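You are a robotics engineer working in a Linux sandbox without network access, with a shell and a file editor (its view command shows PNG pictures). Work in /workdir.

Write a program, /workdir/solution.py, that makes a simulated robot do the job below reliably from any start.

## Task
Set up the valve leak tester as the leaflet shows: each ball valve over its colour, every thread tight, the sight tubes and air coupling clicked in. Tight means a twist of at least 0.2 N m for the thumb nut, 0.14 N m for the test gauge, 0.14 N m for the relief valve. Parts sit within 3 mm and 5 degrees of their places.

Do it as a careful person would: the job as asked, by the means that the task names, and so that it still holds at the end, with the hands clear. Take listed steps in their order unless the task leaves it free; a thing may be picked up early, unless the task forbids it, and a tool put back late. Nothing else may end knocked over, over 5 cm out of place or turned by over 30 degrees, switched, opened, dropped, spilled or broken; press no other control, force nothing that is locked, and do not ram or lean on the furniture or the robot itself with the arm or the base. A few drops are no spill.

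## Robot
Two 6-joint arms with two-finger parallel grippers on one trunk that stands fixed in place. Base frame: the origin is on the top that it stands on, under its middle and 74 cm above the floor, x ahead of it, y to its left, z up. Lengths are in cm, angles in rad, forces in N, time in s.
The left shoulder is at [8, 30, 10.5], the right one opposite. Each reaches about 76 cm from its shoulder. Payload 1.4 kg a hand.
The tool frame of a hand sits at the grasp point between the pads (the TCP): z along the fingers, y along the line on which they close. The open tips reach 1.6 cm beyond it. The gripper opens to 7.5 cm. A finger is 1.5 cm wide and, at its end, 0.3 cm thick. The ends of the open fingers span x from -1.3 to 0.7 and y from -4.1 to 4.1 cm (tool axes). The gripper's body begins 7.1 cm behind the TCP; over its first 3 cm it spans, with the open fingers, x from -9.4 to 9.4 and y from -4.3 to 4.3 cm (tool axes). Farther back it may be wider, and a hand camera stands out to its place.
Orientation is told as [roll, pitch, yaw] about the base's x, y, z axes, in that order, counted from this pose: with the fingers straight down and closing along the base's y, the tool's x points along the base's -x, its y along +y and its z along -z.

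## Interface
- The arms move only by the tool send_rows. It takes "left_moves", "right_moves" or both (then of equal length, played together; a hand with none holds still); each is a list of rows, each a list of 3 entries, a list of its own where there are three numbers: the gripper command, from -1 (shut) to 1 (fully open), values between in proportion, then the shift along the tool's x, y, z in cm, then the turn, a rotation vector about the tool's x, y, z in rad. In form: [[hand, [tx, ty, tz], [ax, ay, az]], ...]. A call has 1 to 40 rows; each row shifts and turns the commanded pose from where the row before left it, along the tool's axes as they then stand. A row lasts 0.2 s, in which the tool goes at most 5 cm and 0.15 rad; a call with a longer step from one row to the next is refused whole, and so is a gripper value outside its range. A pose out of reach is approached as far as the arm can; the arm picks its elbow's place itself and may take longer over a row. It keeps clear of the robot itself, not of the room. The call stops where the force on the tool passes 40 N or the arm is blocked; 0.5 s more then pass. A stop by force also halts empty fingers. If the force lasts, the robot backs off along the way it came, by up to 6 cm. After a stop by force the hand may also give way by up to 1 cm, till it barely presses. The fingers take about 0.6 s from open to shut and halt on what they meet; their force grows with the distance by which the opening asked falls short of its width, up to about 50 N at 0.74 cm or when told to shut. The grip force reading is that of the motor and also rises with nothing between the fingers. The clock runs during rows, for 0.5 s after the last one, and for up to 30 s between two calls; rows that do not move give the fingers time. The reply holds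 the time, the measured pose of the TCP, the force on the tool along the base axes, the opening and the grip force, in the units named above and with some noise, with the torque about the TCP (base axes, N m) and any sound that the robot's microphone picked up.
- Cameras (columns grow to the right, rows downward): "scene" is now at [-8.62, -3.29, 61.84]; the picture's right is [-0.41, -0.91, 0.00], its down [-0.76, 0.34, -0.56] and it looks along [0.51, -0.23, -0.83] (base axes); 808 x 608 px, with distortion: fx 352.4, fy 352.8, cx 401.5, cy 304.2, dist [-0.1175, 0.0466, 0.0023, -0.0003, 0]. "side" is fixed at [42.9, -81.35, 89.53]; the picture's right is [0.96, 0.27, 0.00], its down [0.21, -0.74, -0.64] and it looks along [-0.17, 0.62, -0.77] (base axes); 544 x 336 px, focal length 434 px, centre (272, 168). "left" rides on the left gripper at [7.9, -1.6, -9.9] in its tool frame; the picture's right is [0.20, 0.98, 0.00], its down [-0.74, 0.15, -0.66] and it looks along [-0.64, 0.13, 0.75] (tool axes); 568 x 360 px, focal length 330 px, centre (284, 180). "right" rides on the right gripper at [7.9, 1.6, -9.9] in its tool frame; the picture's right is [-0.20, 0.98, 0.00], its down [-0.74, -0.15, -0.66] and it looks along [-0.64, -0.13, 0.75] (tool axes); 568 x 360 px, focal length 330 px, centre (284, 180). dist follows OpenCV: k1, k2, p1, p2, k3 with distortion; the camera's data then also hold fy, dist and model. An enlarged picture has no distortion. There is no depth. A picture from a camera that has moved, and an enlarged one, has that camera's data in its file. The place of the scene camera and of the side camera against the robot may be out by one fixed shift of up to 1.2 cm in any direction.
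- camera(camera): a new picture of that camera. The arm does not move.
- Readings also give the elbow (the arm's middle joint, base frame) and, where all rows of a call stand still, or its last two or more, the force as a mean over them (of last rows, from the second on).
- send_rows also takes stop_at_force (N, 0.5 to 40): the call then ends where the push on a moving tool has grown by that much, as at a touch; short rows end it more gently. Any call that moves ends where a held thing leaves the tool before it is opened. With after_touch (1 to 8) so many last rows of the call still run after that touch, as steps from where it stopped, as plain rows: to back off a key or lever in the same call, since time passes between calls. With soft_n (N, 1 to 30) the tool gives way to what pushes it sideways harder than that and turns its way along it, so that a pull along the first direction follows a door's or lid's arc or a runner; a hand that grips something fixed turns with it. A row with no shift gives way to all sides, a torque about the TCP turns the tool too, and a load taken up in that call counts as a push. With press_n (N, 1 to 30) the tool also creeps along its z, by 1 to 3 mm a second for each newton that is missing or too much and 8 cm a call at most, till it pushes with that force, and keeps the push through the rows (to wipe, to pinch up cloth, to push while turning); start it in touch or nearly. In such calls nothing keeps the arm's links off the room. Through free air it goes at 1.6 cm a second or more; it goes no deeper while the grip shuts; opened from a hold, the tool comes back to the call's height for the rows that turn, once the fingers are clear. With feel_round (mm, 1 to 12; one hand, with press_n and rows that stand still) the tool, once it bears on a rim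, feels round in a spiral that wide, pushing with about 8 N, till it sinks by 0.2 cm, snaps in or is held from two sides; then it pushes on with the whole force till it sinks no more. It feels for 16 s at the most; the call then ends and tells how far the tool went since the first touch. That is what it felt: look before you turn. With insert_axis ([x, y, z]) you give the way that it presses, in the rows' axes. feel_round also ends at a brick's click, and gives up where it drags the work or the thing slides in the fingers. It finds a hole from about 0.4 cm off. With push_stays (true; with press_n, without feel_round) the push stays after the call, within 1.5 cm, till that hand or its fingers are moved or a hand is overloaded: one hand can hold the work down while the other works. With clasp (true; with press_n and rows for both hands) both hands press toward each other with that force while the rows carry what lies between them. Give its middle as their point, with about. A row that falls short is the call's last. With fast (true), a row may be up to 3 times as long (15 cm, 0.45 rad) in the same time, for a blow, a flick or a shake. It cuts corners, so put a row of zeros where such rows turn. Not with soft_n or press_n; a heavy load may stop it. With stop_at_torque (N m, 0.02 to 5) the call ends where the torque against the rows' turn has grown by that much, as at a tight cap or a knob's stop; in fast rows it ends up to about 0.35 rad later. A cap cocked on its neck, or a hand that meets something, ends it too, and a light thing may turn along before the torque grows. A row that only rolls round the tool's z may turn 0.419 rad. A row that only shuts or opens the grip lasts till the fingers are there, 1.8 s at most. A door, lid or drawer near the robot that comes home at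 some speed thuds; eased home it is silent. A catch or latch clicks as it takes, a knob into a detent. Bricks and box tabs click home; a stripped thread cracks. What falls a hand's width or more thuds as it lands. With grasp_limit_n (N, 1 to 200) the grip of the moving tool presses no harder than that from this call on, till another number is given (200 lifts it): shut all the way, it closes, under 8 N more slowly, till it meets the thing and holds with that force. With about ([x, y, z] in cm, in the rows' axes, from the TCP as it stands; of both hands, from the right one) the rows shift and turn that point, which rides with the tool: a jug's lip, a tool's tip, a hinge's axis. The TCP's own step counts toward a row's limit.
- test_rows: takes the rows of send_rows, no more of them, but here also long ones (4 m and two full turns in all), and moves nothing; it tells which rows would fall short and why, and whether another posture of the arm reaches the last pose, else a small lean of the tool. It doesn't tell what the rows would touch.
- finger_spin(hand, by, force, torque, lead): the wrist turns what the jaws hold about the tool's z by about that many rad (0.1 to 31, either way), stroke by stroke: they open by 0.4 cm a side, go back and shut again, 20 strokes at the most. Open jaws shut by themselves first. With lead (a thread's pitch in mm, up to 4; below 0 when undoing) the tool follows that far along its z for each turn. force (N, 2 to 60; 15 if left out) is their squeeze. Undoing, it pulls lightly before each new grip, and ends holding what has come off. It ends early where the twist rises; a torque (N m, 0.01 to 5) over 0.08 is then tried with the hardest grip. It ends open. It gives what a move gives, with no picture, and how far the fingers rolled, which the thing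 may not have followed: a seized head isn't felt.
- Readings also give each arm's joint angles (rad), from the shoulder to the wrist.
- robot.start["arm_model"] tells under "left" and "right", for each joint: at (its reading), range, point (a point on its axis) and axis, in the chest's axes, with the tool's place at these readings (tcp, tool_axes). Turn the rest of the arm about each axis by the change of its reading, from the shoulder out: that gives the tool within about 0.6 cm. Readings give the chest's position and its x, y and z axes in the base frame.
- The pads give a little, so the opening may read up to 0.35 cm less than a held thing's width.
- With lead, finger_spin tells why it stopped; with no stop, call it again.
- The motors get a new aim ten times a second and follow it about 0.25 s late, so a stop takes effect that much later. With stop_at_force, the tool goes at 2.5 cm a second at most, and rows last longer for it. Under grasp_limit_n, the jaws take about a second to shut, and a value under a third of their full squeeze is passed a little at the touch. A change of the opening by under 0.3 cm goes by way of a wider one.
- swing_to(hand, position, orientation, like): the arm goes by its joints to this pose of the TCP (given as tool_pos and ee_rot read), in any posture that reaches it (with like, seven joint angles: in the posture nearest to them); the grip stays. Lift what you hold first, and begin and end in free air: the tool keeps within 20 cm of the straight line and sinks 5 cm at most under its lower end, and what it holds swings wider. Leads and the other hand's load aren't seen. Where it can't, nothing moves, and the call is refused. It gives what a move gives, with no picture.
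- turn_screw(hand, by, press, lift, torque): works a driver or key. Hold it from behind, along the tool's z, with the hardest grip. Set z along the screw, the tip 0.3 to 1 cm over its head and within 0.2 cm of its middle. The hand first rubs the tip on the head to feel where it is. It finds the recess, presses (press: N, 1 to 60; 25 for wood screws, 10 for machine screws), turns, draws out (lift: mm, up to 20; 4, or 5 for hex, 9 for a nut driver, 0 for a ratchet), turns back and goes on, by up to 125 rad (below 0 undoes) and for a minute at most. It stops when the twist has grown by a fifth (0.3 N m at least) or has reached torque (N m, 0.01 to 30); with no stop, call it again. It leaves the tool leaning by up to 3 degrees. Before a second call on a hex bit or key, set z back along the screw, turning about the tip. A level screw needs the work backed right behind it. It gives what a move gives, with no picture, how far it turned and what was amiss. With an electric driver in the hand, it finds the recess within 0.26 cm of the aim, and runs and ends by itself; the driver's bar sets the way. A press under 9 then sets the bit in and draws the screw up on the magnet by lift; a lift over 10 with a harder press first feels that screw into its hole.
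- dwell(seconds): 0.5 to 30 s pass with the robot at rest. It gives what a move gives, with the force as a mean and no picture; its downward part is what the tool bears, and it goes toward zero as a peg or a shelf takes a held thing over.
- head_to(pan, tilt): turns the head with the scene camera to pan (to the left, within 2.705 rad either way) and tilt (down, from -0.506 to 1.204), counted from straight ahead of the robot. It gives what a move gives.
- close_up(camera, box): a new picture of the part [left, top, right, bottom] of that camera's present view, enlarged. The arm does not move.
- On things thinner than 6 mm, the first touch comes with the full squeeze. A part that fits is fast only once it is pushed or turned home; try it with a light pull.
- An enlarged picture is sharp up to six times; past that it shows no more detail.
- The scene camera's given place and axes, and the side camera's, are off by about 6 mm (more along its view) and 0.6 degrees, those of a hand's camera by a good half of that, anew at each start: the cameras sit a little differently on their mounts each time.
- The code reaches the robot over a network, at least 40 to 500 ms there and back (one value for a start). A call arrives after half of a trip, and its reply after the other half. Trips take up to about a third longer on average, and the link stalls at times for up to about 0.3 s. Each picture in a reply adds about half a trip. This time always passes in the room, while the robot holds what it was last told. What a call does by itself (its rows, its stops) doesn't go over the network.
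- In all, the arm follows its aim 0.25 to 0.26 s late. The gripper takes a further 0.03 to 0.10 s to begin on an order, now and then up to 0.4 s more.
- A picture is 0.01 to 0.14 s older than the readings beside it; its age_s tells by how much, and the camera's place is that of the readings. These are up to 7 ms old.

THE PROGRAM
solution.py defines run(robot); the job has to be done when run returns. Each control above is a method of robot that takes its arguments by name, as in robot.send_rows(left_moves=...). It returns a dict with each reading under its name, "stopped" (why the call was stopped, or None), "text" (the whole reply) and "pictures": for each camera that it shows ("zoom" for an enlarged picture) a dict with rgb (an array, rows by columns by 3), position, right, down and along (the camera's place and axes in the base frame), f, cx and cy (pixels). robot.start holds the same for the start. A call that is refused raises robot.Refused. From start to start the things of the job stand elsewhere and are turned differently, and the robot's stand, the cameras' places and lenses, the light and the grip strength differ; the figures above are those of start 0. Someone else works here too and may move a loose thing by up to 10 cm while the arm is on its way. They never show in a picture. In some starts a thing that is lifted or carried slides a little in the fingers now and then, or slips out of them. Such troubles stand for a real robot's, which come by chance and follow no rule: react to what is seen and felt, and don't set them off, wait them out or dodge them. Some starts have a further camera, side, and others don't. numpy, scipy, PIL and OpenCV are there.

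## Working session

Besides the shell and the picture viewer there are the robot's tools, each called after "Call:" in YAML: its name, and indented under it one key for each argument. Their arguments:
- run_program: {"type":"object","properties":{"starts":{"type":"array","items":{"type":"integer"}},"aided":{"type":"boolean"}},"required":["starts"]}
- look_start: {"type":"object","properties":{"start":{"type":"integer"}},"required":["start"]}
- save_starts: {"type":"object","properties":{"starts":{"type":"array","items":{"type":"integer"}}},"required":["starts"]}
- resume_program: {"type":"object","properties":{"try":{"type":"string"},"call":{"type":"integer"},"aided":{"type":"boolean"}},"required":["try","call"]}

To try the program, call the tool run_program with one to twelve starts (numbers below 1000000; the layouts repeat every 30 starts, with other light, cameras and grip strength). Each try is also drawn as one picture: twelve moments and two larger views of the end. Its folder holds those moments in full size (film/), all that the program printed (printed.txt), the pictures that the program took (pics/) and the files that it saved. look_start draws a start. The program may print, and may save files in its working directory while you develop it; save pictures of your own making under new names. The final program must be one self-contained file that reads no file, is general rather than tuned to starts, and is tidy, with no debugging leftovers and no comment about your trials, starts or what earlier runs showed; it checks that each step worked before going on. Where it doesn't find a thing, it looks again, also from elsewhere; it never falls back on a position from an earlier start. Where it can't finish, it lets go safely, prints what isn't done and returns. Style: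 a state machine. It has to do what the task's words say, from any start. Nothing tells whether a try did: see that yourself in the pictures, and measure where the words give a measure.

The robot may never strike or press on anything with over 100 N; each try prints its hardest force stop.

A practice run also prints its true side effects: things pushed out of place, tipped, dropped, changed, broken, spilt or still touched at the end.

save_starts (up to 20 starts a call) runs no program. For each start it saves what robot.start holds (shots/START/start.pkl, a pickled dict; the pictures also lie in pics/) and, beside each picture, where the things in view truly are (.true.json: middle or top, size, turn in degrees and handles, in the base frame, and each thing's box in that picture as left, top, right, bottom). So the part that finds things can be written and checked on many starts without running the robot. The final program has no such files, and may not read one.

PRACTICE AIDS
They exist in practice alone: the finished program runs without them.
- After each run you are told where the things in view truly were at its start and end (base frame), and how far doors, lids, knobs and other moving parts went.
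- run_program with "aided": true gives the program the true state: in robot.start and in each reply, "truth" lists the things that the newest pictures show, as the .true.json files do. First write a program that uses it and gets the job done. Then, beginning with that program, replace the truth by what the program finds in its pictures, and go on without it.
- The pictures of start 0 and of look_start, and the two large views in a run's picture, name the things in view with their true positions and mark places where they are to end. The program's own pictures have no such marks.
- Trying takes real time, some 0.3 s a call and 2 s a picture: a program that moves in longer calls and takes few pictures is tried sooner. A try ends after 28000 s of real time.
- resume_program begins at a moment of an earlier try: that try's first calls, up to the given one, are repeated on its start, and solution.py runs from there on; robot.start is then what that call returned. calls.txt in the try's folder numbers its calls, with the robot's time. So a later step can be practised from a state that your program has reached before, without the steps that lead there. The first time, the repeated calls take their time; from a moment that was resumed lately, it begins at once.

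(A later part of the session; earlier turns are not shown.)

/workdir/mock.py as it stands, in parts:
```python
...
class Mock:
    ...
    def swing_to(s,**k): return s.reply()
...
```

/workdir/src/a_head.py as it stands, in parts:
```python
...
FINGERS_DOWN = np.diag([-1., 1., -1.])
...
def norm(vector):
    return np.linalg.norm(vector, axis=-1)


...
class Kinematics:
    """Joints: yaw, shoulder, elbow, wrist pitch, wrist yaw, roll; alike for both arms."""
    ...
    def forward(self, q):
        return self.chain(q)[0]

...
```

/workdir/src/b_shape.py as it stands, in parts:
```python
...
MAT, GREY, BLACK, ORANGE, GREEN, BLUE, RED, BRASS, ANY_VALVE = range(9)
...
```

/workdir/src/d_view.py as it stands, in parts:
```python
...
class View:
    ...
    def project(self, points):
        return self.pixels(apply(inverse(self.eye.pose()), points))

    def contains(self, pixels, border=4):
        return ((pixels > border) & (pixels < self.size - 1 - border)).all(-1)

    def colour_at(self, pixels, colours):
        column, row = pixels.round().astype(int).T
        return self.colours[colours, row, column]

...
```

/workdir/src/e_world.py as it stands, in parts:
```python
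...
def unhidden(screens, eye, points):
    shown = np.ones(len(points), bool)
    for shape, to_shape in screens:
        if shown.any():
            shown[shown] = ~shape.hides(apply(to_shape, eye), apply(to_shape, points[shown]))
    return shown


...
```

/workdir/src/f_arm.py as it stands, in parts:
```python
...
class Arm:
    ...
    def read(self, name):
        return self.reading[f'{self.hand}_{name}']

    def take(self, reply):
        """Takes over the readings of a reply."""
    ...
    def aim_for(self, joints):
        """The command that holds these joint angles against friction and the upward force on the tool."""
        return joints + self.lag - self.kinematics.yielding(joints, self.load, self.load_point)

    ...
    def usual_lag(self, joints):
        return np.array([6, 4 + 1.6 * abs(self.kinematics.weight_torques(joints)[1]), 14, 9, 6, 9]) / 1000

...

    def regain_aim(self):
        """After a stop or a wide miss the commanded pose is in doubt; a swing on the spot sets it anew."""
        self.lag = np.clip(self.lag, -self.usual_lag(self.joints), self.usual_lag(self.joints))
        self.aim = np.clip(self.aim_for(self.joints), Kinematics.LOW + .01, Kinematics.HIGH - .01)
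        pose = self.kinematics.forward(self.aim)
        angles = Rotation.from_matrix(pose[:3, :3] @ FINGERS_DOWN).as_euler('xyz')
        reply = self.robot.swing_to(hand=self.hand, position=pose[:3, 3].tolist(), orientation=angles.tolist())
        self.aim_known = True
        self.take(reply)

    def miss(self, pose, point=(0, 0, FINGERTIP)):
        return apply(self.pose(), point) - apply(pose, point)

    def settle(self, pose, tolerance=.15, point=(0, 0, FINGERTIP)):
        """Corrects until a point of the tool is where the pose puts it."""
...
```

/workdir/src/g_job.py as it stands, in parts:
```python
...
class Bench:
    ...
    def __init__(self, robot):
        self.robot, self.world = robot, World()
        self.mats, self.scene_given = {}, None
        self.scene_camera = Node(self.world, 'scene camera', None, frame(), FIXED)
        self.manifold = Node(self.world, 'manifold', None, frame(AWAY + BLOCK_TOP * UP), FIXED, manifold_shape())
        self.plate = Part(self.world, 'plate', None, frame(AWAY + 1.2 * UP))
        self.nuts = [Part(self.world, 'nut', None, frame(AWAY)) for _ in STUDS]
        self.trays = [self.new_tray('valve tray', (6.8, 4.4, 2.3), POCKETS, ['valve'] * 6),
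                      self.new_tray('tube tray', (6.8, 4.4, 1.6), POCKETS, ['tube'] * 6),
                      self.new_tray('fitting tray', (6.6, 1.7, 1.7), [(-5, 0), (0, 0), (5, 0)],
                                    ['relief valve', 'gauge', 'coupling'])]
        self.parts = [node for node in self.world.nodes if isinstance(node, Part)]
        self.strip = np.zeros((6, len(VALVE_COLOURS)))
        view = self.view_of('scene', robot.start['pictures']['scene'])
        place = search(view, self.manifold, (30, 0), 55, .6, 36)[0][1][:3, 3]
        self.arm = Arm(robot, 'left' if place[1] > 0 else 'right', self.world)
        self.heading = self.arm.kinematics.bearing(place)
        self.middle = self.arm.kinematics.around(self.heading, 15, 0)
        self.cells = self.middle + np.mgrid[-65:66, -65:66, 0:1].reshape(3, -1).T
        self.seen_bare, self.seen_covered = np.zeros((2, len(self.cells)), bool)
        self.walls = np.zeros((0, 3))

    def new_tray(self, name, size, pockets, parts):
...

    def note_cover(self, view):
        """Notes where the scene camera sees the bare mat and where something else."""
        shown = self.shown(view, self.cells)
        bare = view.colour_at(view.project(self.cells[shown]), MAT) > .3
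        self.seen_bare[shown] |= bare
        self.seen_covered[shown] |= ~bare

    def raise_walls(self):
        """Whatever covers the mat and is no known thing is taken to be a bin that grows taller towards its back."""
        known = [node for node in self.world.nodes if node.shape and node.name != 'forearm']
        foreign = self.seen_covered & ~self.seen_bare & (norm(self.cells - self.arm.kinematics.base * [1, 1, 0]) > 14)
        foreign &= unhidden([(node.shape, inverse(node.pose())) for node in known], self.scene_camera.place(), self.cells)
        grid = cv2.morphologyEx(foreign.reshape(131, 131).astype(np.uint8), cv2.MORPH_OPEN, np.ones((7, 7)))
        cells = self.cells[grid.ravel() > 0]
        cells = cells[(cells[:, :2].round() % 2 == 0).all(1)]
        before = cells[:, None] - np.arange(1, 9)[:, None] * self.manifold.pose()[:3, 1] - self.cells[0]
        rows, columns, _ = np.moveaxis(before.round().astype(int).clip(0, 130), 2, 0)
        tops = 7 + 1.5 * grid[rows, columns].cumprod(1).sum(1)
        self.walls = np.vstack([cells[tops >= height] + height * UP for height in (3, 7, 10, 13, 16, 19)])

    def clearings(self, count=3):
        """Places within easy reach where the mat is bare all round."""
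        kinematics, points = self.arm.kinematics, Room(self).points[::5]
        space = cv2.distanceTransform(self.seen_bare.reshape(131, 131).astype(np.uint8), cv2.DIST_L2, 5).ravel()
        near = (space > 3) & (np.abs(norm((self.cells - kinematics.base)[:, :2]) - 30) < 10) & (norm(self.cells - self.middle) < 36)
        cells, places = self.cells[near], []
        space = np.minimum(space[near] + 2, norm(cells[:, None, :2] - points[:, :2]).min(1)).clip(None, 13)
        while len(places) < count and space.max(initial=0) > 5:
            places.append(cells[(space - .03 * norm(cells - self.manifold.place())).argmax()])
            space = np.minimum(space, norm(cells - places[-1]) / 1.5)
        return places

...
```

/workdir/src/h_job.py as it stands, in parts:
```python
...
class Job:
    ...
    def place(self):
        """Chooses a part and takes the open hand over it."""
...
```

```bash
cd /workdir && cat dev.py full.py sig.py drop.py off.py par.sh tmp/f.sh; cat mock.py
```

```text
# ---- development wrapper: logging, overlays, checkpoints
import pickle, os, sys, time, json
np.set_printoptions(suppress=True,linewidth=220,precision=3)
LOG=open('log.txt','a'); STATE={'n':0,'job':None,'calls':0,'truth':[]}
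def note(*a):
    j=STATE['job']; LOG.write(f"[{STATE['calls']} {j.arm.reading['clock'] if j and j.arm else 0:.0f}] "+' '.join(f'{x:.3f}' if isinstance(x,(float,np.floating)) else str(x) for x in a)+'\n'); LOG.flush()
class Spy:
    def __init__(s,r): s._r=r; s.start=r.start; s.Refused=r.Refused; STATE['truth']=r.start.get('truth',[])
    def __getattr__(s,k):
        f=getattr(s._r,k)
        def g(**a):
            r=f(**a); STATE['calls']+=1
            if r.get('truth'): STATE['truth']=r['truth']
            if k not in('camera','close_up'):
                h=STATE['job'].arm.hand; rows=a.get(h+'_moves',[])
                extra=[l for l in r['text'].split('\n') if l and 'joints allow' not in l and not any(l.startswith(p) for p in ('clock','left_','right_','chest','head'))]
                note(' ',k,len(rows) or '',{x:(np.round(y,2).tolist() if isinstance(y,list) else y) for x,y in a.items() if x not in('left_moves','right_moves','hand','position','orientation')} or '','t',r.get('clock'),'F',r.get(h+'_contact_force'),'M',r.get(h+'_moment'),'o',r.get(h+'_opening'),r.get(h+'_gripper_force'),*extra)
            return r
        return g
_fit=World.fit
def fit(self,view,things,least=.55,keep=True,anew=False):
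    before=[apply(inverse(view.eye.pose()),t.place()) for t in things[:1]]; t0=time.process_time()
    q=_fit(self,view,things,least,keep,anew); r=self.rate(view,things)
    if not q and keep and r[2]>=25 and STATE.get('dumps',0)<25 and STATE['job'] is not None:
        STATE['dumps']=STATE.get('dumps',0)+1; _P(open(f'fail_{view.no:03d}_{things[0].name[:5]}.pkl','wb')).dump((STATE['job'],view.picture,view.eye,view.mat,things))
    d=view.eye.pose()[:3,:3]@(apply(inverse(view.eye.pose()),things[0].place())-before[0])
    (things[0].name=='finger' and q>.7) or note('fit',getattr(view,'no',''),things[0].name,len(things),round(q,2),'rate',np.round(r,2),'moved',np.round(d,2),f'{time.process_time()-t0:.1f}s')
    if not hasattr(view,'over'): view.over=cv2.resize(view.rgb[:,:,::-1],None,fx=2,fy=2,interpolation=cv2.INTER_CUBIC)
    if keep:
        for s in self.sights(view,things):
            for p in s.edge_pixels()[0]: cv2.circle(view.over,tuple(np.round(((p+.5)*2-.5)*16).astype(int)),12,(0,255,255) if q else (0,0,255),-1,cv2.LINE_AA,4)
        cv2.imwrite(f'v{view.no:03d}.jpg',view.over)
    return q
World.fit=fit
_view=View.__init__
def vinit(self,*a): _view(self,*a); self.picture=a[0]; self.no=STATE['n']; STATE['n']+=1
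View.__init__=vinit
_send=Arm.send
def send(self,*a,**o):
    goal=self.planned; q0=self.kinematics.from_reading(self.read('joint angles')); want=self.joints; l0=getattr(self,'l0',q0*0); l1=self.lag; ok=_send(self,*a,**o); self.l0=self.lag; open('lag.txt','a').write(json.dumps([x.tolist() for x in (q0,want,self.joints,l0,l1,self.lag)])+'\n'); note('   miss',np.round(self.miss(goal),2),'deg',np.round(np.degrees(turn_of(self.pose()[:3,:3]@goal[:3,:3].T)),1),'lag',(self.lag*1000).round().astype(int),'at',np.round(self.pose()[:3,3],1)); return ok
Arm.send=send
def vs_truth(job):
    names={'valve':'ball valve','plate':'clamp plate','nut':'thumb nut','gauge':'test gauge','relief valve':'relief valve','tube':'sight tube'}; o=[]
    for n in job.world.nodes:
        c=[np.array([*t['centre'][:2],t['foot_top_z'][1]]) for t in STATE['truth'] if t['name']==names.get(n.name)]
        if c:
            p=apply(n.pose(),[0,0,KINDS[n.name].top]); d=min((p-x for x in c),key=norm)
            if norm(d)<2.5: o.append(f'{n.name[:5]}{np.round(d,1).tolist()}')
    note('vs truth',*o)
class _P(pickle.Pickler):
    def persistent_id(s,o):
        if isinstance(o,Spy): return 'robot'
        if isinstance(o,Kind): return 'kind  '+[k for k,v in KINDS.items() if v is o][0]
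        if isinstance(o,type) and globals().get(o.__name__) is o and o.__module__==__name__: return 'class '+o.__name__
def save(job,tag):
    _P(open(f"ck_{STATE['calls']}_{tag}.pkl",'wb')).dump((job,STATE['n'],STATE['calls'])); note('checkpoint',tag)
def restore(robot,path):
    u=pickle.Unpickler(open(path,'rb')); u.persistent_load=lambda k: robot if k=='robot' else KINDS[k[6:]] if k[:4]=='kind' else globals()[k[6:]]
    job,STATE['n'],STATE['calls']=u.load(); STATE['job']=job; return job
_search=search
def search(view,thing,*a):
    t0=time.process_time(); f=_search(view,thing,*a); note('search',view.no,thing.name,[(round(float(q),2),p[:2,3].round(1).tolist()) for q,p in f if q>.4],f'{time.process_time()-t0:.1f}s'); return f
def true_of(name,p):
    c=[t for t in STATE['truth'] if t['name']==name]
    return min(c,key=lambda t:norm(np.array(t['centre'])-p)) if c else None
def guarded(f):
    def run(robot):
        import traceback
        try: f(Spy(robot))
        except Exception as e: note(traceback.format_exc()); print('ERR',repr(e))
    return run
def look_at(job,tag,size=10):
    v=job.bench.look(); z=job.bench.look_closer(v,job.part.place(),size); cv2.imwrite(f'z_{tag}.png',z.rgb[:,:,::-1])
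_run=Job.run
def _wrap(name):
    f=getattr(Job,name)
    def g(self):
        note('STATE',name,self.seat.label if self.steps and self.seat else '')
        if name in('recover','look_for','give_up') or name=='place' and self.seat.label in('clamp plate','thumb nut 1','gauge','air coupling') and not self.setbacks:
            import traceback; name=='place' or note(STATE.get('why','')); save(self,name)
            if name!='place':
                note('TRUTH',[(t['name'],t['centre'],t['yaw'],t['tilt']) for t in STATE['truth']])
        try: return f(self)
        except Exception as e:
            import traceback; note('SETBACK',repr(e),[f'{x.name}:{x.lineno}' for x in traceback.extract_tb(e.__traceback__)[1:]]); raise
    g.__name__=name; setattr(Job,name,g)
for _n in 'survey calibrate find_the_rest read_colours place pick_up carry align insert click let_go run_down tighten look_for recover verify search study lay_down park inspect give_up'.split(): _wrap(_n)
_sh=Job.seated_height
def _seated(self,*a):
    h=_sh(self,*a); note('SEATED',h,self.part.local[:3,3],lean_of(self.part.local)); return h
Job.seated_height=_seated
_bt=Job.bring_to
def _bring(self,h,free=False):
    _bt(self,h,free); note('OFF',h,self.part.place()-self.seat_pose()[:3,3],'lean',lean_of(self.part.pose()),'held',self.part.local[:3,3])
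Job.bring_to=_bring
def _resume(job,first):
    real=Job.step; used=[]
    def once(s):
        if used: return real.fget(s)
        used.append(1); return first
    Job.step=property(once); job.run()
_rec=Bench.recognise
def _recognise(self,view,part,place,guesses=()):
    t0=time.process_time(); close,found=_rec(self,view,part,place,guesses); top=sorted(found,key=lambda p:-p[0])[:4]
    note('RECOGNISE',part.name,np.round(place,1),[(round(float(m),2),round(float(np.degrees(lean_of(p)))),np.round(apply(p,part.shape.middle()),1).tolist()) for m,p in top],f'{time.process_time()-t0:.0f}s')
    if top:
        part.put(None,top[0][1],FIXED); o=close.rgb[:,:,::-1].copy()
        for p in self.world.sights(close,[part])[0].edge_pixels()[0]: cv2.circle(o,tuple(np.round(p*16).astype(int)),12,(0,255,255),-1,cv2.LINE_AA,4)
        cv2.imwrite(f'r{STATE["calls"]:04d}.jpg',o); part.put(None,frame(AWAY),FIXED)
    return close,found
Bench.recognise=_recognise
_bw=Planner.best_way
def _best_way(self,part,seat):
    t0=time.process_time(); g,st,rest=_bw(self,part,seat)
    if part.fallen:
        tool=st@g.pose; note('WAY lean',np.degrees(lean_of(part.pose())),'at',np.round(part.middle(),1),'grip',np.degrees(np.arctan2(g.pose[0,2],-g.pose[2,2])),g.width,'tool tilt',np.degrees(np.arctan2(-tool[2,0],-tool[2,2])),'cost',self.awkwardness(tool,g.opening,Room(self.bench,part)),'rest',rest is not None and (np.round(rest[:3,3],1),np.degrees(lean_of(rest))),f'{time.process_time()-t0:.0f}s')
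    return g,st,rest
Planner.best_way=_best_way
@guarded
def run(robot):
    if RESUME: job=restore(robot,RESUME[0]); job.steps=[(getattr(job,s.__name__),t) for s,t in job.steps]; getattr(job,RESUME[1]); _resume(job,getattr(job,RESUME[1])); return
    job=STATE['job']=Job(robot); job.run()
RESUME=None
SIG=[[39.62, 29.57, 12.23, 16.29, -54.02, 12.55, -8.62, -3.29, 61.84, 9.27, 10.21, 9.66], [39.72, 29.52, 12.03, 39.61, -29.52, 12.38, -8.95, 4.65, 62.25, 8.79, 9.65, 9.18], [39.67, 29.58, 11.72, 39.79, -29.53, 12.37, -8.23, 2.79, 62.03, 8.72, 10.2, 10.61], [39.59, 29.59, 12.12, 39.62, -29.54, 12.43, -9.7, 4.37, 61.41, 9.17, 10.23, 9.54], [39.6, 29.5, 12.62, 39.62, -29.56, 12.5, -9.39, 3.48, 61.23, 9.26, 10.03, 9.22], [39.66, 29.55, 12.17, 39.49, -29.59, 12.5, -8.8, 4.1, 62.05, 8.57, 9.89, 9.92], [30.64, 29.61, 12.28, 39.79, -29.56, 12.46, -8.32, -2.65, 61.88, 8.62, 10.3, 10.0], [30.47, 29.57, 12.84, 39.23, -29.56, 12.86, -8.69, -2.03, 61.34, 9.09, 10.45, 9.99], [39.54, 29.59, 12.08, 39.67, -29.57, 12.38, -8.47, 4.22, 62.47, 9.05, 10.31, 8.98], [39.75, 29.5, 10.82, 39.78, -29.61, 12.4, -9.13, 4.08, 61.74, 8.06, 8.88, 8.38], [39.63, 29.57, 12.04, 39.71, -29.58, 12.42, -9.5, 4.4, 61.59, 7.69, 8.95, 8.69], [30.43, 29.57, 12.87, 39.84, -29.56, 12.42, -8.24, -3.03, 62.11, 10.76, 11.53, 10.96], [39.72, 29.57, 12.55, 39.29, -29.57, 12.7, -8.67, 4.78, 62.61, 8.78, 9.96, 10.04], [39.59, 29.56, 12.07, 39.72, -29.6, 12.42, -9.51, 4.1, 61.41, 8.53, 9.03, 8.26], [39.66, 29.58, 12.09, 39.77, -29.5, 12.39, -8.68, 3.64, 61.92, 10.01, 11.22, 11.13], [39.67, 29.58, 12.12, 39.67, -29.56, 12.48, -10.59, 5.56, 61.5, 9.3, 10.52, 10.47], [39.59, 29.56, 11.49, 39.81, -29.54, 12.37, -10.7, 5.64, 61.49, 9.05, 8.99, 8.11], [39.79, 29.55, 12.15, 39.64, -29.68, 12.5, -8.95, 4.05, 61.87, 8.56, 9.54, 9.04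], [39.68, 29.58, 12.1, 39.66, -29.61, 12.46, -9.72, 3.9, 61.15, 9.2, 9.93, 9.55], [39.76, 29.52, 12.31, 39.69, -29.56, 12.44, -10.79, 5.84, 61.57, 8.65, 9.27, 8.55], [39.72, 29.51, 12.72, 39.16, -29.63, 12.6, -9.48, 4.96, 61.94, 8.85, 9.55, 9.04], [39.52, 29.53, 12.67, 39.43, -29.58, 12.89, -9.18, 4.17, 61.74, 9.03, 10.71, 10.41], [39.54, 29.54, 11.99, 39.82, -29.62, 12.43, -9.82, 5.31, 61.91, 9.55, 9.79, 9.13], [39.42, 29.62, 12.4, 39.55, -29.59, 12.5, -10.72, 5.33, 61.25, 8.72, 9.85, 9.88], [39.63, 29.6, 12.06, 39.61, -29.58, 12.43, -9.95, 5.52, 61.95, 7.81, 8.91, 8.25], [39.68, 29.57, 12.11, 39.67, -29.53, 12.46, -9.76, 4.26, 61.3, 10.62, 12.45, 13.19], [39.83, 29.55, 11.52, 39.71, -29.53, 12.45, -10.56, 4.91, 61.1, 9.6, 10.52, 10.07], [39.41, 29.55, 12.23, 39.81, -29.54, 12.43, -8.86, 5.08, 62.63, 10.57, 12.17, 11.79], [39.71, 29.53, 12.14, 39.73, -29.56, 12.42, -10.13, 6.37, 62.51, 9.53, 10.54, 10.3], [39.69, 29.52, 12.21, 39.82, -29.6, 12.45, -9.41, 6.17, 62.99, 10.99, 12.05, 12.31]]
# experiment: open the fingers in mid-carry, so that the recovery has to run
def start_no(robot):
    s=robot.start; x=np.r_[s['left_tool_pos'],s['right_tool_pos'],s['pictures']['scene']['position'],s['pictures']['scene']['rgb'][::40,::40].mean((0,1))/10]
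    return int(norm(np.array(SIG)-x).argmin())
_carry=Job.carry
def carry(self):
    todo=STATE.setdefault('drops',list(DROPS.get(start_no(self.robot),())) if not RESUME else [])
    if self.seat.label in todo:
        todo.remove(self.seat.label); real=self.robot.send_rows; arm=self.arm; rng=np.random.default_rng(STATE['calls']); key=arm.hand+'_moves'
        def once(**a):
            del self.robot.send_rows
            rows=a[key]; n=int(rng.integers(3,len(rows)+1)); rows=[list(r) for r in rows[:n]]
            for r in rows[-2:]: r[0]=2*(self.grip.width+1.5)/7.5-1
            real(**{key:rows}); note('FORCED DROP',self.seat.label,n,len(a[key])); r=dict(real(**{key:[[-1,[0,0,0],[0,0,0]]]})); r['stopped']='dropped'; return r
        self.robot.send_rows=once
    return _carry(self)
carry.__name__='carry'; Job.carry=carry
_jrun=Job.run
def jrun(self):
    while True:
        _jrun(self)
        if not self.steps or not self.seat or self.seat.name=='plate': break
        seat=self.seat; note('SKIP',seat.label); print('SKIP',seat.label)
        if seat.part and seat.part.parent is not self.bench.manifold: seat.part.put(self.bench.manifold,frame([0,0,-600]),FIXED)
        self.steps=[s for s in self.steps if s[1] is not seat]; self.setbacks=self.catches=0
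Job.run=jrun
DROPS={6:('ball valve 2','thumb nut 1','sight tube 3'),12:('ball valve 5','gauge','sight tube 6'),19:('ball valve 3','air coupling','thumb nut 2'),9:('ball valve 6','relief valve','sight tube 1'),
 18:('clamp plate','air coupling'),21:('thumb nut 2','gauge','sight tube 5'),22:('ball valve 1','relief valve','air coupling'),26:('clamp plate','sight tube 2'),28:('ball valve 4','thumb nut 1','gauge'),11:('ball valve 4','relief valve','sight tube 4')}
# offline helpers: import build code + dev, load checkpoints and pictures
import build, json, cv2, numpy as np, pickle, os, sys, glob
os.chdir('/workdir/tmp')
exec(build.code); exec(open('/workdir/dev.py').read())
def pic(path):
    d=json.load(open(path[:-4]+'.json')); d['rgb']=cv2.imread(path)[:,:,::-1].copy(); return d
def load_fail(path):
    u=pickle.Unpickler(open(path,'rb')); u.persistent_load=lambda k: None if k=='robot' else KINDS[k[6:]] if k[:4]=='kind' else globals()[k[6:]]
    job,picture,eye,mat,things=u.load(); return job,View(picture,mat,eye),things
def sd_rel(job,node,eye):
    o=[]
    for d in np.eye(3):
        s=np.zeros((1,len(job.world.step))); p=node.place()[None]; node.add_slopes(s,p,d[None]); eye.add_slopes(s,p,-d[None]); o.append(np.sqrt(s@job.world.covariance@s.T)[0,0])
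    return np.array(o)
def load_ck(path):
    u=pickle.Unpickler(open(path,'rb')); u.persistent_load=lambda k: None if k=='robot' else KINDS[k[6:]] if k[:4]=='kind' else globals()[k[6:]]
    return u.load()[0]
import io
def loads_job(b):
    u=pickle.Unpickler(io.BytesIO(b)); u.persistent_load=lambda k: None if k=='robot' else KINDS[k[6:]] if k[:4]=='kind' else globals()[k[6:]]
    return u.load()
#!/bin/bash
# par.sh script args... : runs the script once per arg, two at a time
s=$1; shift; printf '%s\n' "$@" | OMP_NUM_THREADS=1 OPENBLAS_NUM_THREADS=1 xargs -P2 -I{} sh -c "python3 $s {} > tmp/o{}.txt 2>&1"
f () 
{ 
    sed -n "/^\[$2 /,/^\[$3 /p" runs/026_start$1/log.txt | sed -e "s/np.float64//g; s/send_rows//; s/ t [0-9.]* F/ F/; s/grasp_limit_n/lim/; s/  */ /g; s/\[ /[/g; s/^\[\([0-9]*\) [0-9]*\]/\1/" | grep -v "TRUTH\|checkpoint\|^[0-9]* $" | cut -c1-${4:-250}
}
import build, sys, time, pickle, os, json
exec(build.code); import truth
np.set_printoptions(suppress=True,linewidth=220,precision=2)
class Refused(Exception): pass
class Mock:
    Refused=Refused
    def __init__(s,n): s.start=truth.start(n); s.start.setdefault('text',''); s.job=None; s.calls=0; s.rows=0; s.pics=0; s.lim=0; s.worst={}; s.tag=''
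    def bind(s,job):
        s.job=job; a=job.arm; s.k=a.kinematics; s.q=a.joints.copy(); s.cmd=s.k.forward(s.q); s.open=7.5
    def reply(s):
        a=s.job.arm; h=a.hand; q=s.q.copy(); k=s.k
        q=np.array(a.joints) if s.follow else q
        s.q=q.copy(); r=q.copy(); r[0]*=-k.side; r[4]=k.side*(r[4]-PI/2)+PI/2; r[5]*=k.side
        s.calls+=1
        return {'stopped':None,'text':'heard: snap','clock':0,f'{h}_joint angles':[r[0],r[1],0,r[2],r[3],r[4],r[5]],f'{h}_opening':s.open,f'{h}_moment':[0,0,1. if s.lim==200 and s.open>0 and a.width==0 else 0]}
    follow=True
    def send_rows(s,grasp_limit_n=None,**m):
        rows=list(m.values())[0]; s.rows+=len(rows); assert len(rows)<=40
        s.lim=grasp_limit_n or s.lim
        for g,t,r in rows: assert norm(np.array(t))<=5 and norm(np.array(r))<=.15
        w=(rows[-1][0]+1)/2*7.5; s.open=w if w>0 else s.job.grip.width-.05
        return s.reply()
    def swing_to(s,**k): return s.reply()
    def dwell(s,**k): return s.reply()
def place_truth(b,n):
    T=truth.things(n); get=lambda name:[t for t in T if t['name']==name]
    p=truth.start(n)['pictures']['scene']; v=b.view_of('scene',p)
    pl=get('clamp plate'); m=search(v,b.manifold,(30,0),55,.4,72)[0][1]
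    if pl and (np.array(pl[0]['centre'])-m[:3,3])@m[:3,1]<0: m=m@frame(axes=rot_z(PI))
    b.manifold.put(None,m,FIXED)
    b.plate.put(None,frame([*pl[0]['centre'][:2],1.2],rot_z(np.radians(pl[0]['yaw']))) if pl else shifted(m@frame([0,16,0]),-1.6*UP),FIXED)
    for tray,name,dflt in zip(b.trays,('ball valve','sight tube','test gauge'),((-24,-6),(25,-2),(29,15))):
        c=get(name); z=tray.local[2,3]
        if len(c)==6:
            P=np.array([t['centre'][:2] for t in c]); mid=P.mean(0); d=np.linalg.svd(P-mid)[2][0]; tray.put(None,frame([*mid,z],rot_z(np.arctan2(d[1],d[0]))),FIXED)
        elif name=='test gauge' and c: tray.put(None,frame([*c[0]['centre'][:2],z],rot_z(np.radians(c[0]['yaw']))),FIXED)
        else:
            f=search(v,tray,m[:3,3],45,.4,72)[0]; tray.put(None,f[1] if f[0]>.6 else frame([*apply(m,[*dflt,0])[:2],z],m[:3,:3]),FIXED)
    c=[t['centre'][:2] for t in get('thumb nut')]+[apply(m,[-22,14,0])[:2],apply(m,[-26,5,0])[:2]]
    for nut,x in zip(b.nuts,c): nut.put(None,frame([*x,0]),FIXED)
    b.note_cover(v); b.raise_walls()
    b.strip=np.eye(3)[[1,0,2,2,1,0]]
    for valve,c in zip(b.trays[0].family()[1:],(0,1,2,2,1,0)): valve.votes=np.eye(3)[c]*3
World.fit=lambda *a,**k:.9; World.rate=lambda *a:(.9,1,100); Bench.fit=lambda *a,**k:.9
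def look(b,c=None): b.robot.pics+=1
Bench.look=look
_step=Arm.step_to
def step(a,j):
    _step(a,j); R=a.robot; job=R.job; pose=a.kinematics.forward(j); b=job.bench
    if R.key!=(len(job.steps),R.tag): R.key=(len(job.steps),R.tag); R.room=Room(b,job.part if job.steps else None); R.pts=R.room.points
    o=max(a.width,R.open); pts=R.pts[norm(R.pts[:,:2]-pose[:2,3])<16]; g={'self':a.robot_gap(pose,o)}
    if len(pts): g['finger']=a.finger_gap(pose,o,pts); g['body']=a.body_gap(pose,o,np.c_[pts,np.zeros(len(pts))])
    w=b.walls[norm(b.walls[:,:2]-pose[:2,3])<16]
    if len(w): g['wall']=a.body_gap(pose,o,np.c_[w,np.zeros(len(w))])
    f,bd=(R.room.ground_gap(apply(pose,c)).min() for c in a.corners(o)); g['fground']=f; g['bground']=bd
    for k,v in g.items():
        if v<R.worst.get(k,(99,))[0]: R.worst[k]=(round(float(v),1),job.steps and job.seat and job.seat.label,R.tag)
Arm.step_to=step
_bg=Planner.best_way
def bg(p,part,seat):
    t0=time.process_time(); g,st,rest=_bg(p,part,seat); t=np.arctan2(g.pose[0,2],-g.pose[2,2]); t=-t
    if part.fallen: p.arm.robot.info.append(f'\n     WAY {part.name} lean {np.degrees(lean_of(part.pose())):.0f} grip {np.degrees(t):.0f} w{g.width} tool {np.degrees(np.arccos(-(st@g.pose)[2,2])):.0f} cost {p.awkwardness(st@g.pose,g.opening,Room(p.bench,part)):.1f} rest {rest is not None and round(np.degrees(lean_of(rest)))} {time.process_time()-t0:.0f}s')
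    elif abs(t)>.01 or g.cost>.5: p.arm.robot.info.append(f'{part.name[:5]}:{t:.2f}'+(f'/{g.cost:.1f}' if part.name=='plate' else ''))
    return g,st,rest
Planner.best_way=bg
_st=Planner.stroke
def st(p,part):
    r=_st(p,part)
    if r[0]-r[1]<3.5: p.arm.robot.info.append(f'{part.name[:3]}[{r[0]:.1f},{r[1]:.1f}]')
    return r
Planner.stroke=st
for name in 'place pick_up carry insert click let_go run_down tighten recover park lay_down calibrate'.split():
    def w(f,name):
        def g(s): s.robot.tag=name; return f(s)
        g.__name__=name; return g
    setattr(Job,name,w(getattr(Job,name),name))
def survey(s): return s.next_step
for name in ('survey','find_the_rest','read_colours','inspect'): setattr(Job,name,survey)
def study(s): s.part.local=s.part.local.copy(); return s.place
Job.study=study
_sh=Job.seated_height
def sh(s,view=None):
    return _sh(s,1)
Job.seated_height=sh
def click(s): s.bring_to(0); return s.let_go
Job.click=click
if __name__=='__main__':
  for n in map(int,sys.argv[1:]):
    t0=time.time(); R=Mock(n); R.info=[]; R.key=None; job=Job(R); R.bind(job); place_truth(job.bench,n); k=job.arm.kinematics; m=job.bench.manifold.pose()
    print(n,job.arm.hand,'r',[round(float(k.distance(apply(m,[*p,0])))) for p in [(-13.8,0),(0,0),(13.8,0),*PORTS.values()]],'trays',[round(float(k.distance(t.place()))) for t in job.bench.trays+job.bench.nuts+[job.bench.plate]],flush=True)
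    job.run(); print('   ',R.calls,'calls',R.rows,'rows',R.pics,'pics',f'{time.time()-t0:.0f}s',R.worst,' '.join(dict.fromkeys(R.info)),flush=True)
```

```bash
cd /workdir && cp -r src tmp/src_026 && python3 - <<'EOF'
import re
p='src/g_job.py'; s=open(p).read()
s=s.replace("""        self.seen_bare, self.seen_covered = np.zeros((2, len(self.cells)), bool)
        self.walls = np.zeros((0, 3))
""","""        self.scene_view, self.mat_maps = view, []
        self.walls = np.zeros((0, 3))
""")
s=s.replace('''    def note_cover(self, view):
        """Notes where the scene camera sees the bare mat and where something else."""
        shown = self.shown(view, self.cells)
        bare = view.colour_at(view.project(self.cells[shown]), MAT) > .3
        self.seen_bare[shown] |= bare
        self.seen_covered[shown] |= ~bare
''','''    def note_cover(self, view):
        self.mat_maps = self.mat_maps[-9:] + [(view.colours[MAT] > .3, self.world.screens(view.eye))]

    def cover(self):
        """In which cells the scene camera has seen the bare mat, and in which something else."""
        pixels = self.scene_view.project(self.cells)
        inside = np.flatnonzero(self.scene_view.contains(pixels))
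        bare, covered = np.zeros((2, len(self.cells)), bool)
        for mat_map, screens in self.mat_maps:
            shown = inside[unhidden(screens, self.scene_camera.place(), self.cells[inside])]
            column, row = pixels[shown].round().astype(int).T
            bare[shown] |= mat_map[row, column]
            covered[shown] |= ~mat_map[row, column]
        return bare, covered
''')
s=s.replace("""        foreign = self.seen_covered & ~self.seen_bare & (norm(self.cells - self.arm.kinematics.base * [1, 1, 0]) > 14)
""","""        bare, covered = self.cover()
        foreign = covered & ~bare & (norm(self.cells - self.arm.kinematics.base * [1, 1, 0]) > 14)
""")
s=s.replace("cv2.distanceTransform(self.seen_bare.reshape(131, 131)","cv2.distanceTransform(self.cover()[0].reshape(131, 131)")
open(p,'w').write(s)

p='src/f_arm.py'; s=open(p).read()
old=s[s.index("    def regain_aim(self):"):s.index("    def miss(self")]
new='''    def regain_aim(self):
        """After a stop or a wide miss the commanded pose is in doubt; a swing on the spot sets it anew."""
        self.lag = np.clip(self.lag, -self.usual_lag(self.joints), self.usual_lag(self.joints))
        self.aim = np.clip(self.aim_for(self.joints), Kinematics.LOW + .01, Kinematics.HIGH - .01)
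        pose = self.kinematics.forward(self.aim)
        angles = Rotation.from_matrix(pose[:3, :3] @ FINGERS_DOWN).as_euler('xyz')
        self.aim_known = True
        try:
            self.take(self.robot.swing_to(hand=self.hand, position=pose[:3, 3].tolist(), orientation=angles.tolist()))
        except self.robot.Refused:
            self.lag = np.zeros(6)
            self.aim = self.aim_for(self.joints)

'''
s=s.replace(old,new)
open(p,'w').write(s)
EOF
cat t16.py; ls runs/026_start22 | head -100; ls runs/026_start22/pics | sed -n 1,10p
```

```text
from mont import mont
exec(open('off.py').read())
job=load_ck('/workdir/runs/026_start9/ck_475_recover.pkl'); b=job.bench; a=job.arm; P=job.planner; part=job.part
pose=part.pose()@job.grip.pose; print(pose, P.wall_gap(pose,4), P.wall_gap(a.pose(),4)); print(apply(a.pose(),a.corners(4)[1]))
p=pic(sorted(glob.glob('/workdir/runs/026_start9/pics/*scene.png'))[-1]) if 0 else None
import truth
for cam in ('scene','side'):
    p=truth.start(9)['pictures'].get(cam)
    if p is None: continue
    v=b.view_of('scene',p) ; o=cv2.resize(v.rgb[:,:,::-1],None,fx=3,fy=3,interpolation=cv2.INTER_CUBIC)
    for w in b.walls[norm(b.walls[:,:2]-pose[:2,3])<20]: cv2.circle(o,tuple((v.project(w)*3).astype(int)),2,{3:(255,0,0),7:(0,255,0),10:(0,255,255),13:(0,128,255)}.get(int(w[2]),(255,0,255)),-1)
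    for w in apply(a.pose(),a.corners(4)[1]): cv2.circle(o,tuple((v.project(w)*3).astype(int)),5,(255,255,255),-1)
    c=(v.project(pose[:3,3])*3).astype(int); cv2.imwrite(f'/workdir/tmp/m_{cam}.png',o[max(c[1]-500,0):c[1]+200,max(c[0]-500,0):c[0]+500]); break
W=b.walls
for x in range(44,62,2): print(x,' '.join(f'{W[(np.abs(W[:,0]-x)<1.01)&(np.abs(W[:,1]-y)<1.01),2].max(initial=0):3.0f}' for y in range(-10,30,2)))
calls.txt
ck_184_place.pkl
ck_210_place.pkl
ck_322_recover.pkl
ck_35_recover.pkl
ck_463_place.pkl
ck_537_recover.pkl
ck_616_place.pkl
ck_625_recover.pkl
ck_667_recover.pkl
ck_685_recover.pkl
ck_703_recover.pkl
ck_726_recover.pkl
ck_744_recover.pkl
ck_762_recover.pkl
ck_781_recover.pkl
ck_796_recover.pkl
ck_810_recover.pkl
ck_847_give_up.pkl
fail_002_plate.pkl
fail_003_plate.pkl
fail_004_plate.pkl
fail_005_plate.pkl
fail_180_manif.pkl
fail_481_coupl.pkl
film
film.png
lag.txt
log.txt
pics
printed.txt
r0042.jpg
r0045.jpg
r0048.jpg
r0068.jpg
r0071.jpg
r0544.jpg
r0547.jpg
r0550.jpg
r0632.jpg
r0634.jpg
r0637.jpg
r0640.jpg
r0643.jpg
r0661.jpg
r0664.jpg
r0667.jpg
r0673.jpg
r0676.jpg
r0679.jpg
r0682.jpg
r0685.jpg
r0691.jpg
r0692.jpg
r0694.jpg
r0697.jpg
r0700.jpg
r0703.jpg
r0709.jpg
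r0711.jpg
r0714.jpg
r0716.jpg
r0719.jpg
r0722.jpg
r0726.jpg
r0732.jpg
r0735.jpg
r0738.jpg
r0741.jpg
r0744.jpg
r0750.jpg
r0752.jpg
r0755.jpg
r0758.jpg
r0762.jpg
r0768.jpg
r0770.jpg
r0773.jpg
r0775.jpg
r0778.jpg
r0781.jpg
r0787.jpg
r0790.jpg
r0793.jpg
r0796.jpg
r0802.jpg
r0804.jpg
r0807.jpg
r0810.jpg
r0816.jpg
r0818.jpg
r0821.jpg
r0823.jpg
r0826.jpg
r0829.jpg
solution.py
v002.jpg
v003.jpg
v004.jpg
v005.jpg
000_left.json
000_left.png
000_right.json
000_right.png
000_scene.json
000_scene.png
000_side.json
000_side.png
001_scene.json
001_scene.png
```

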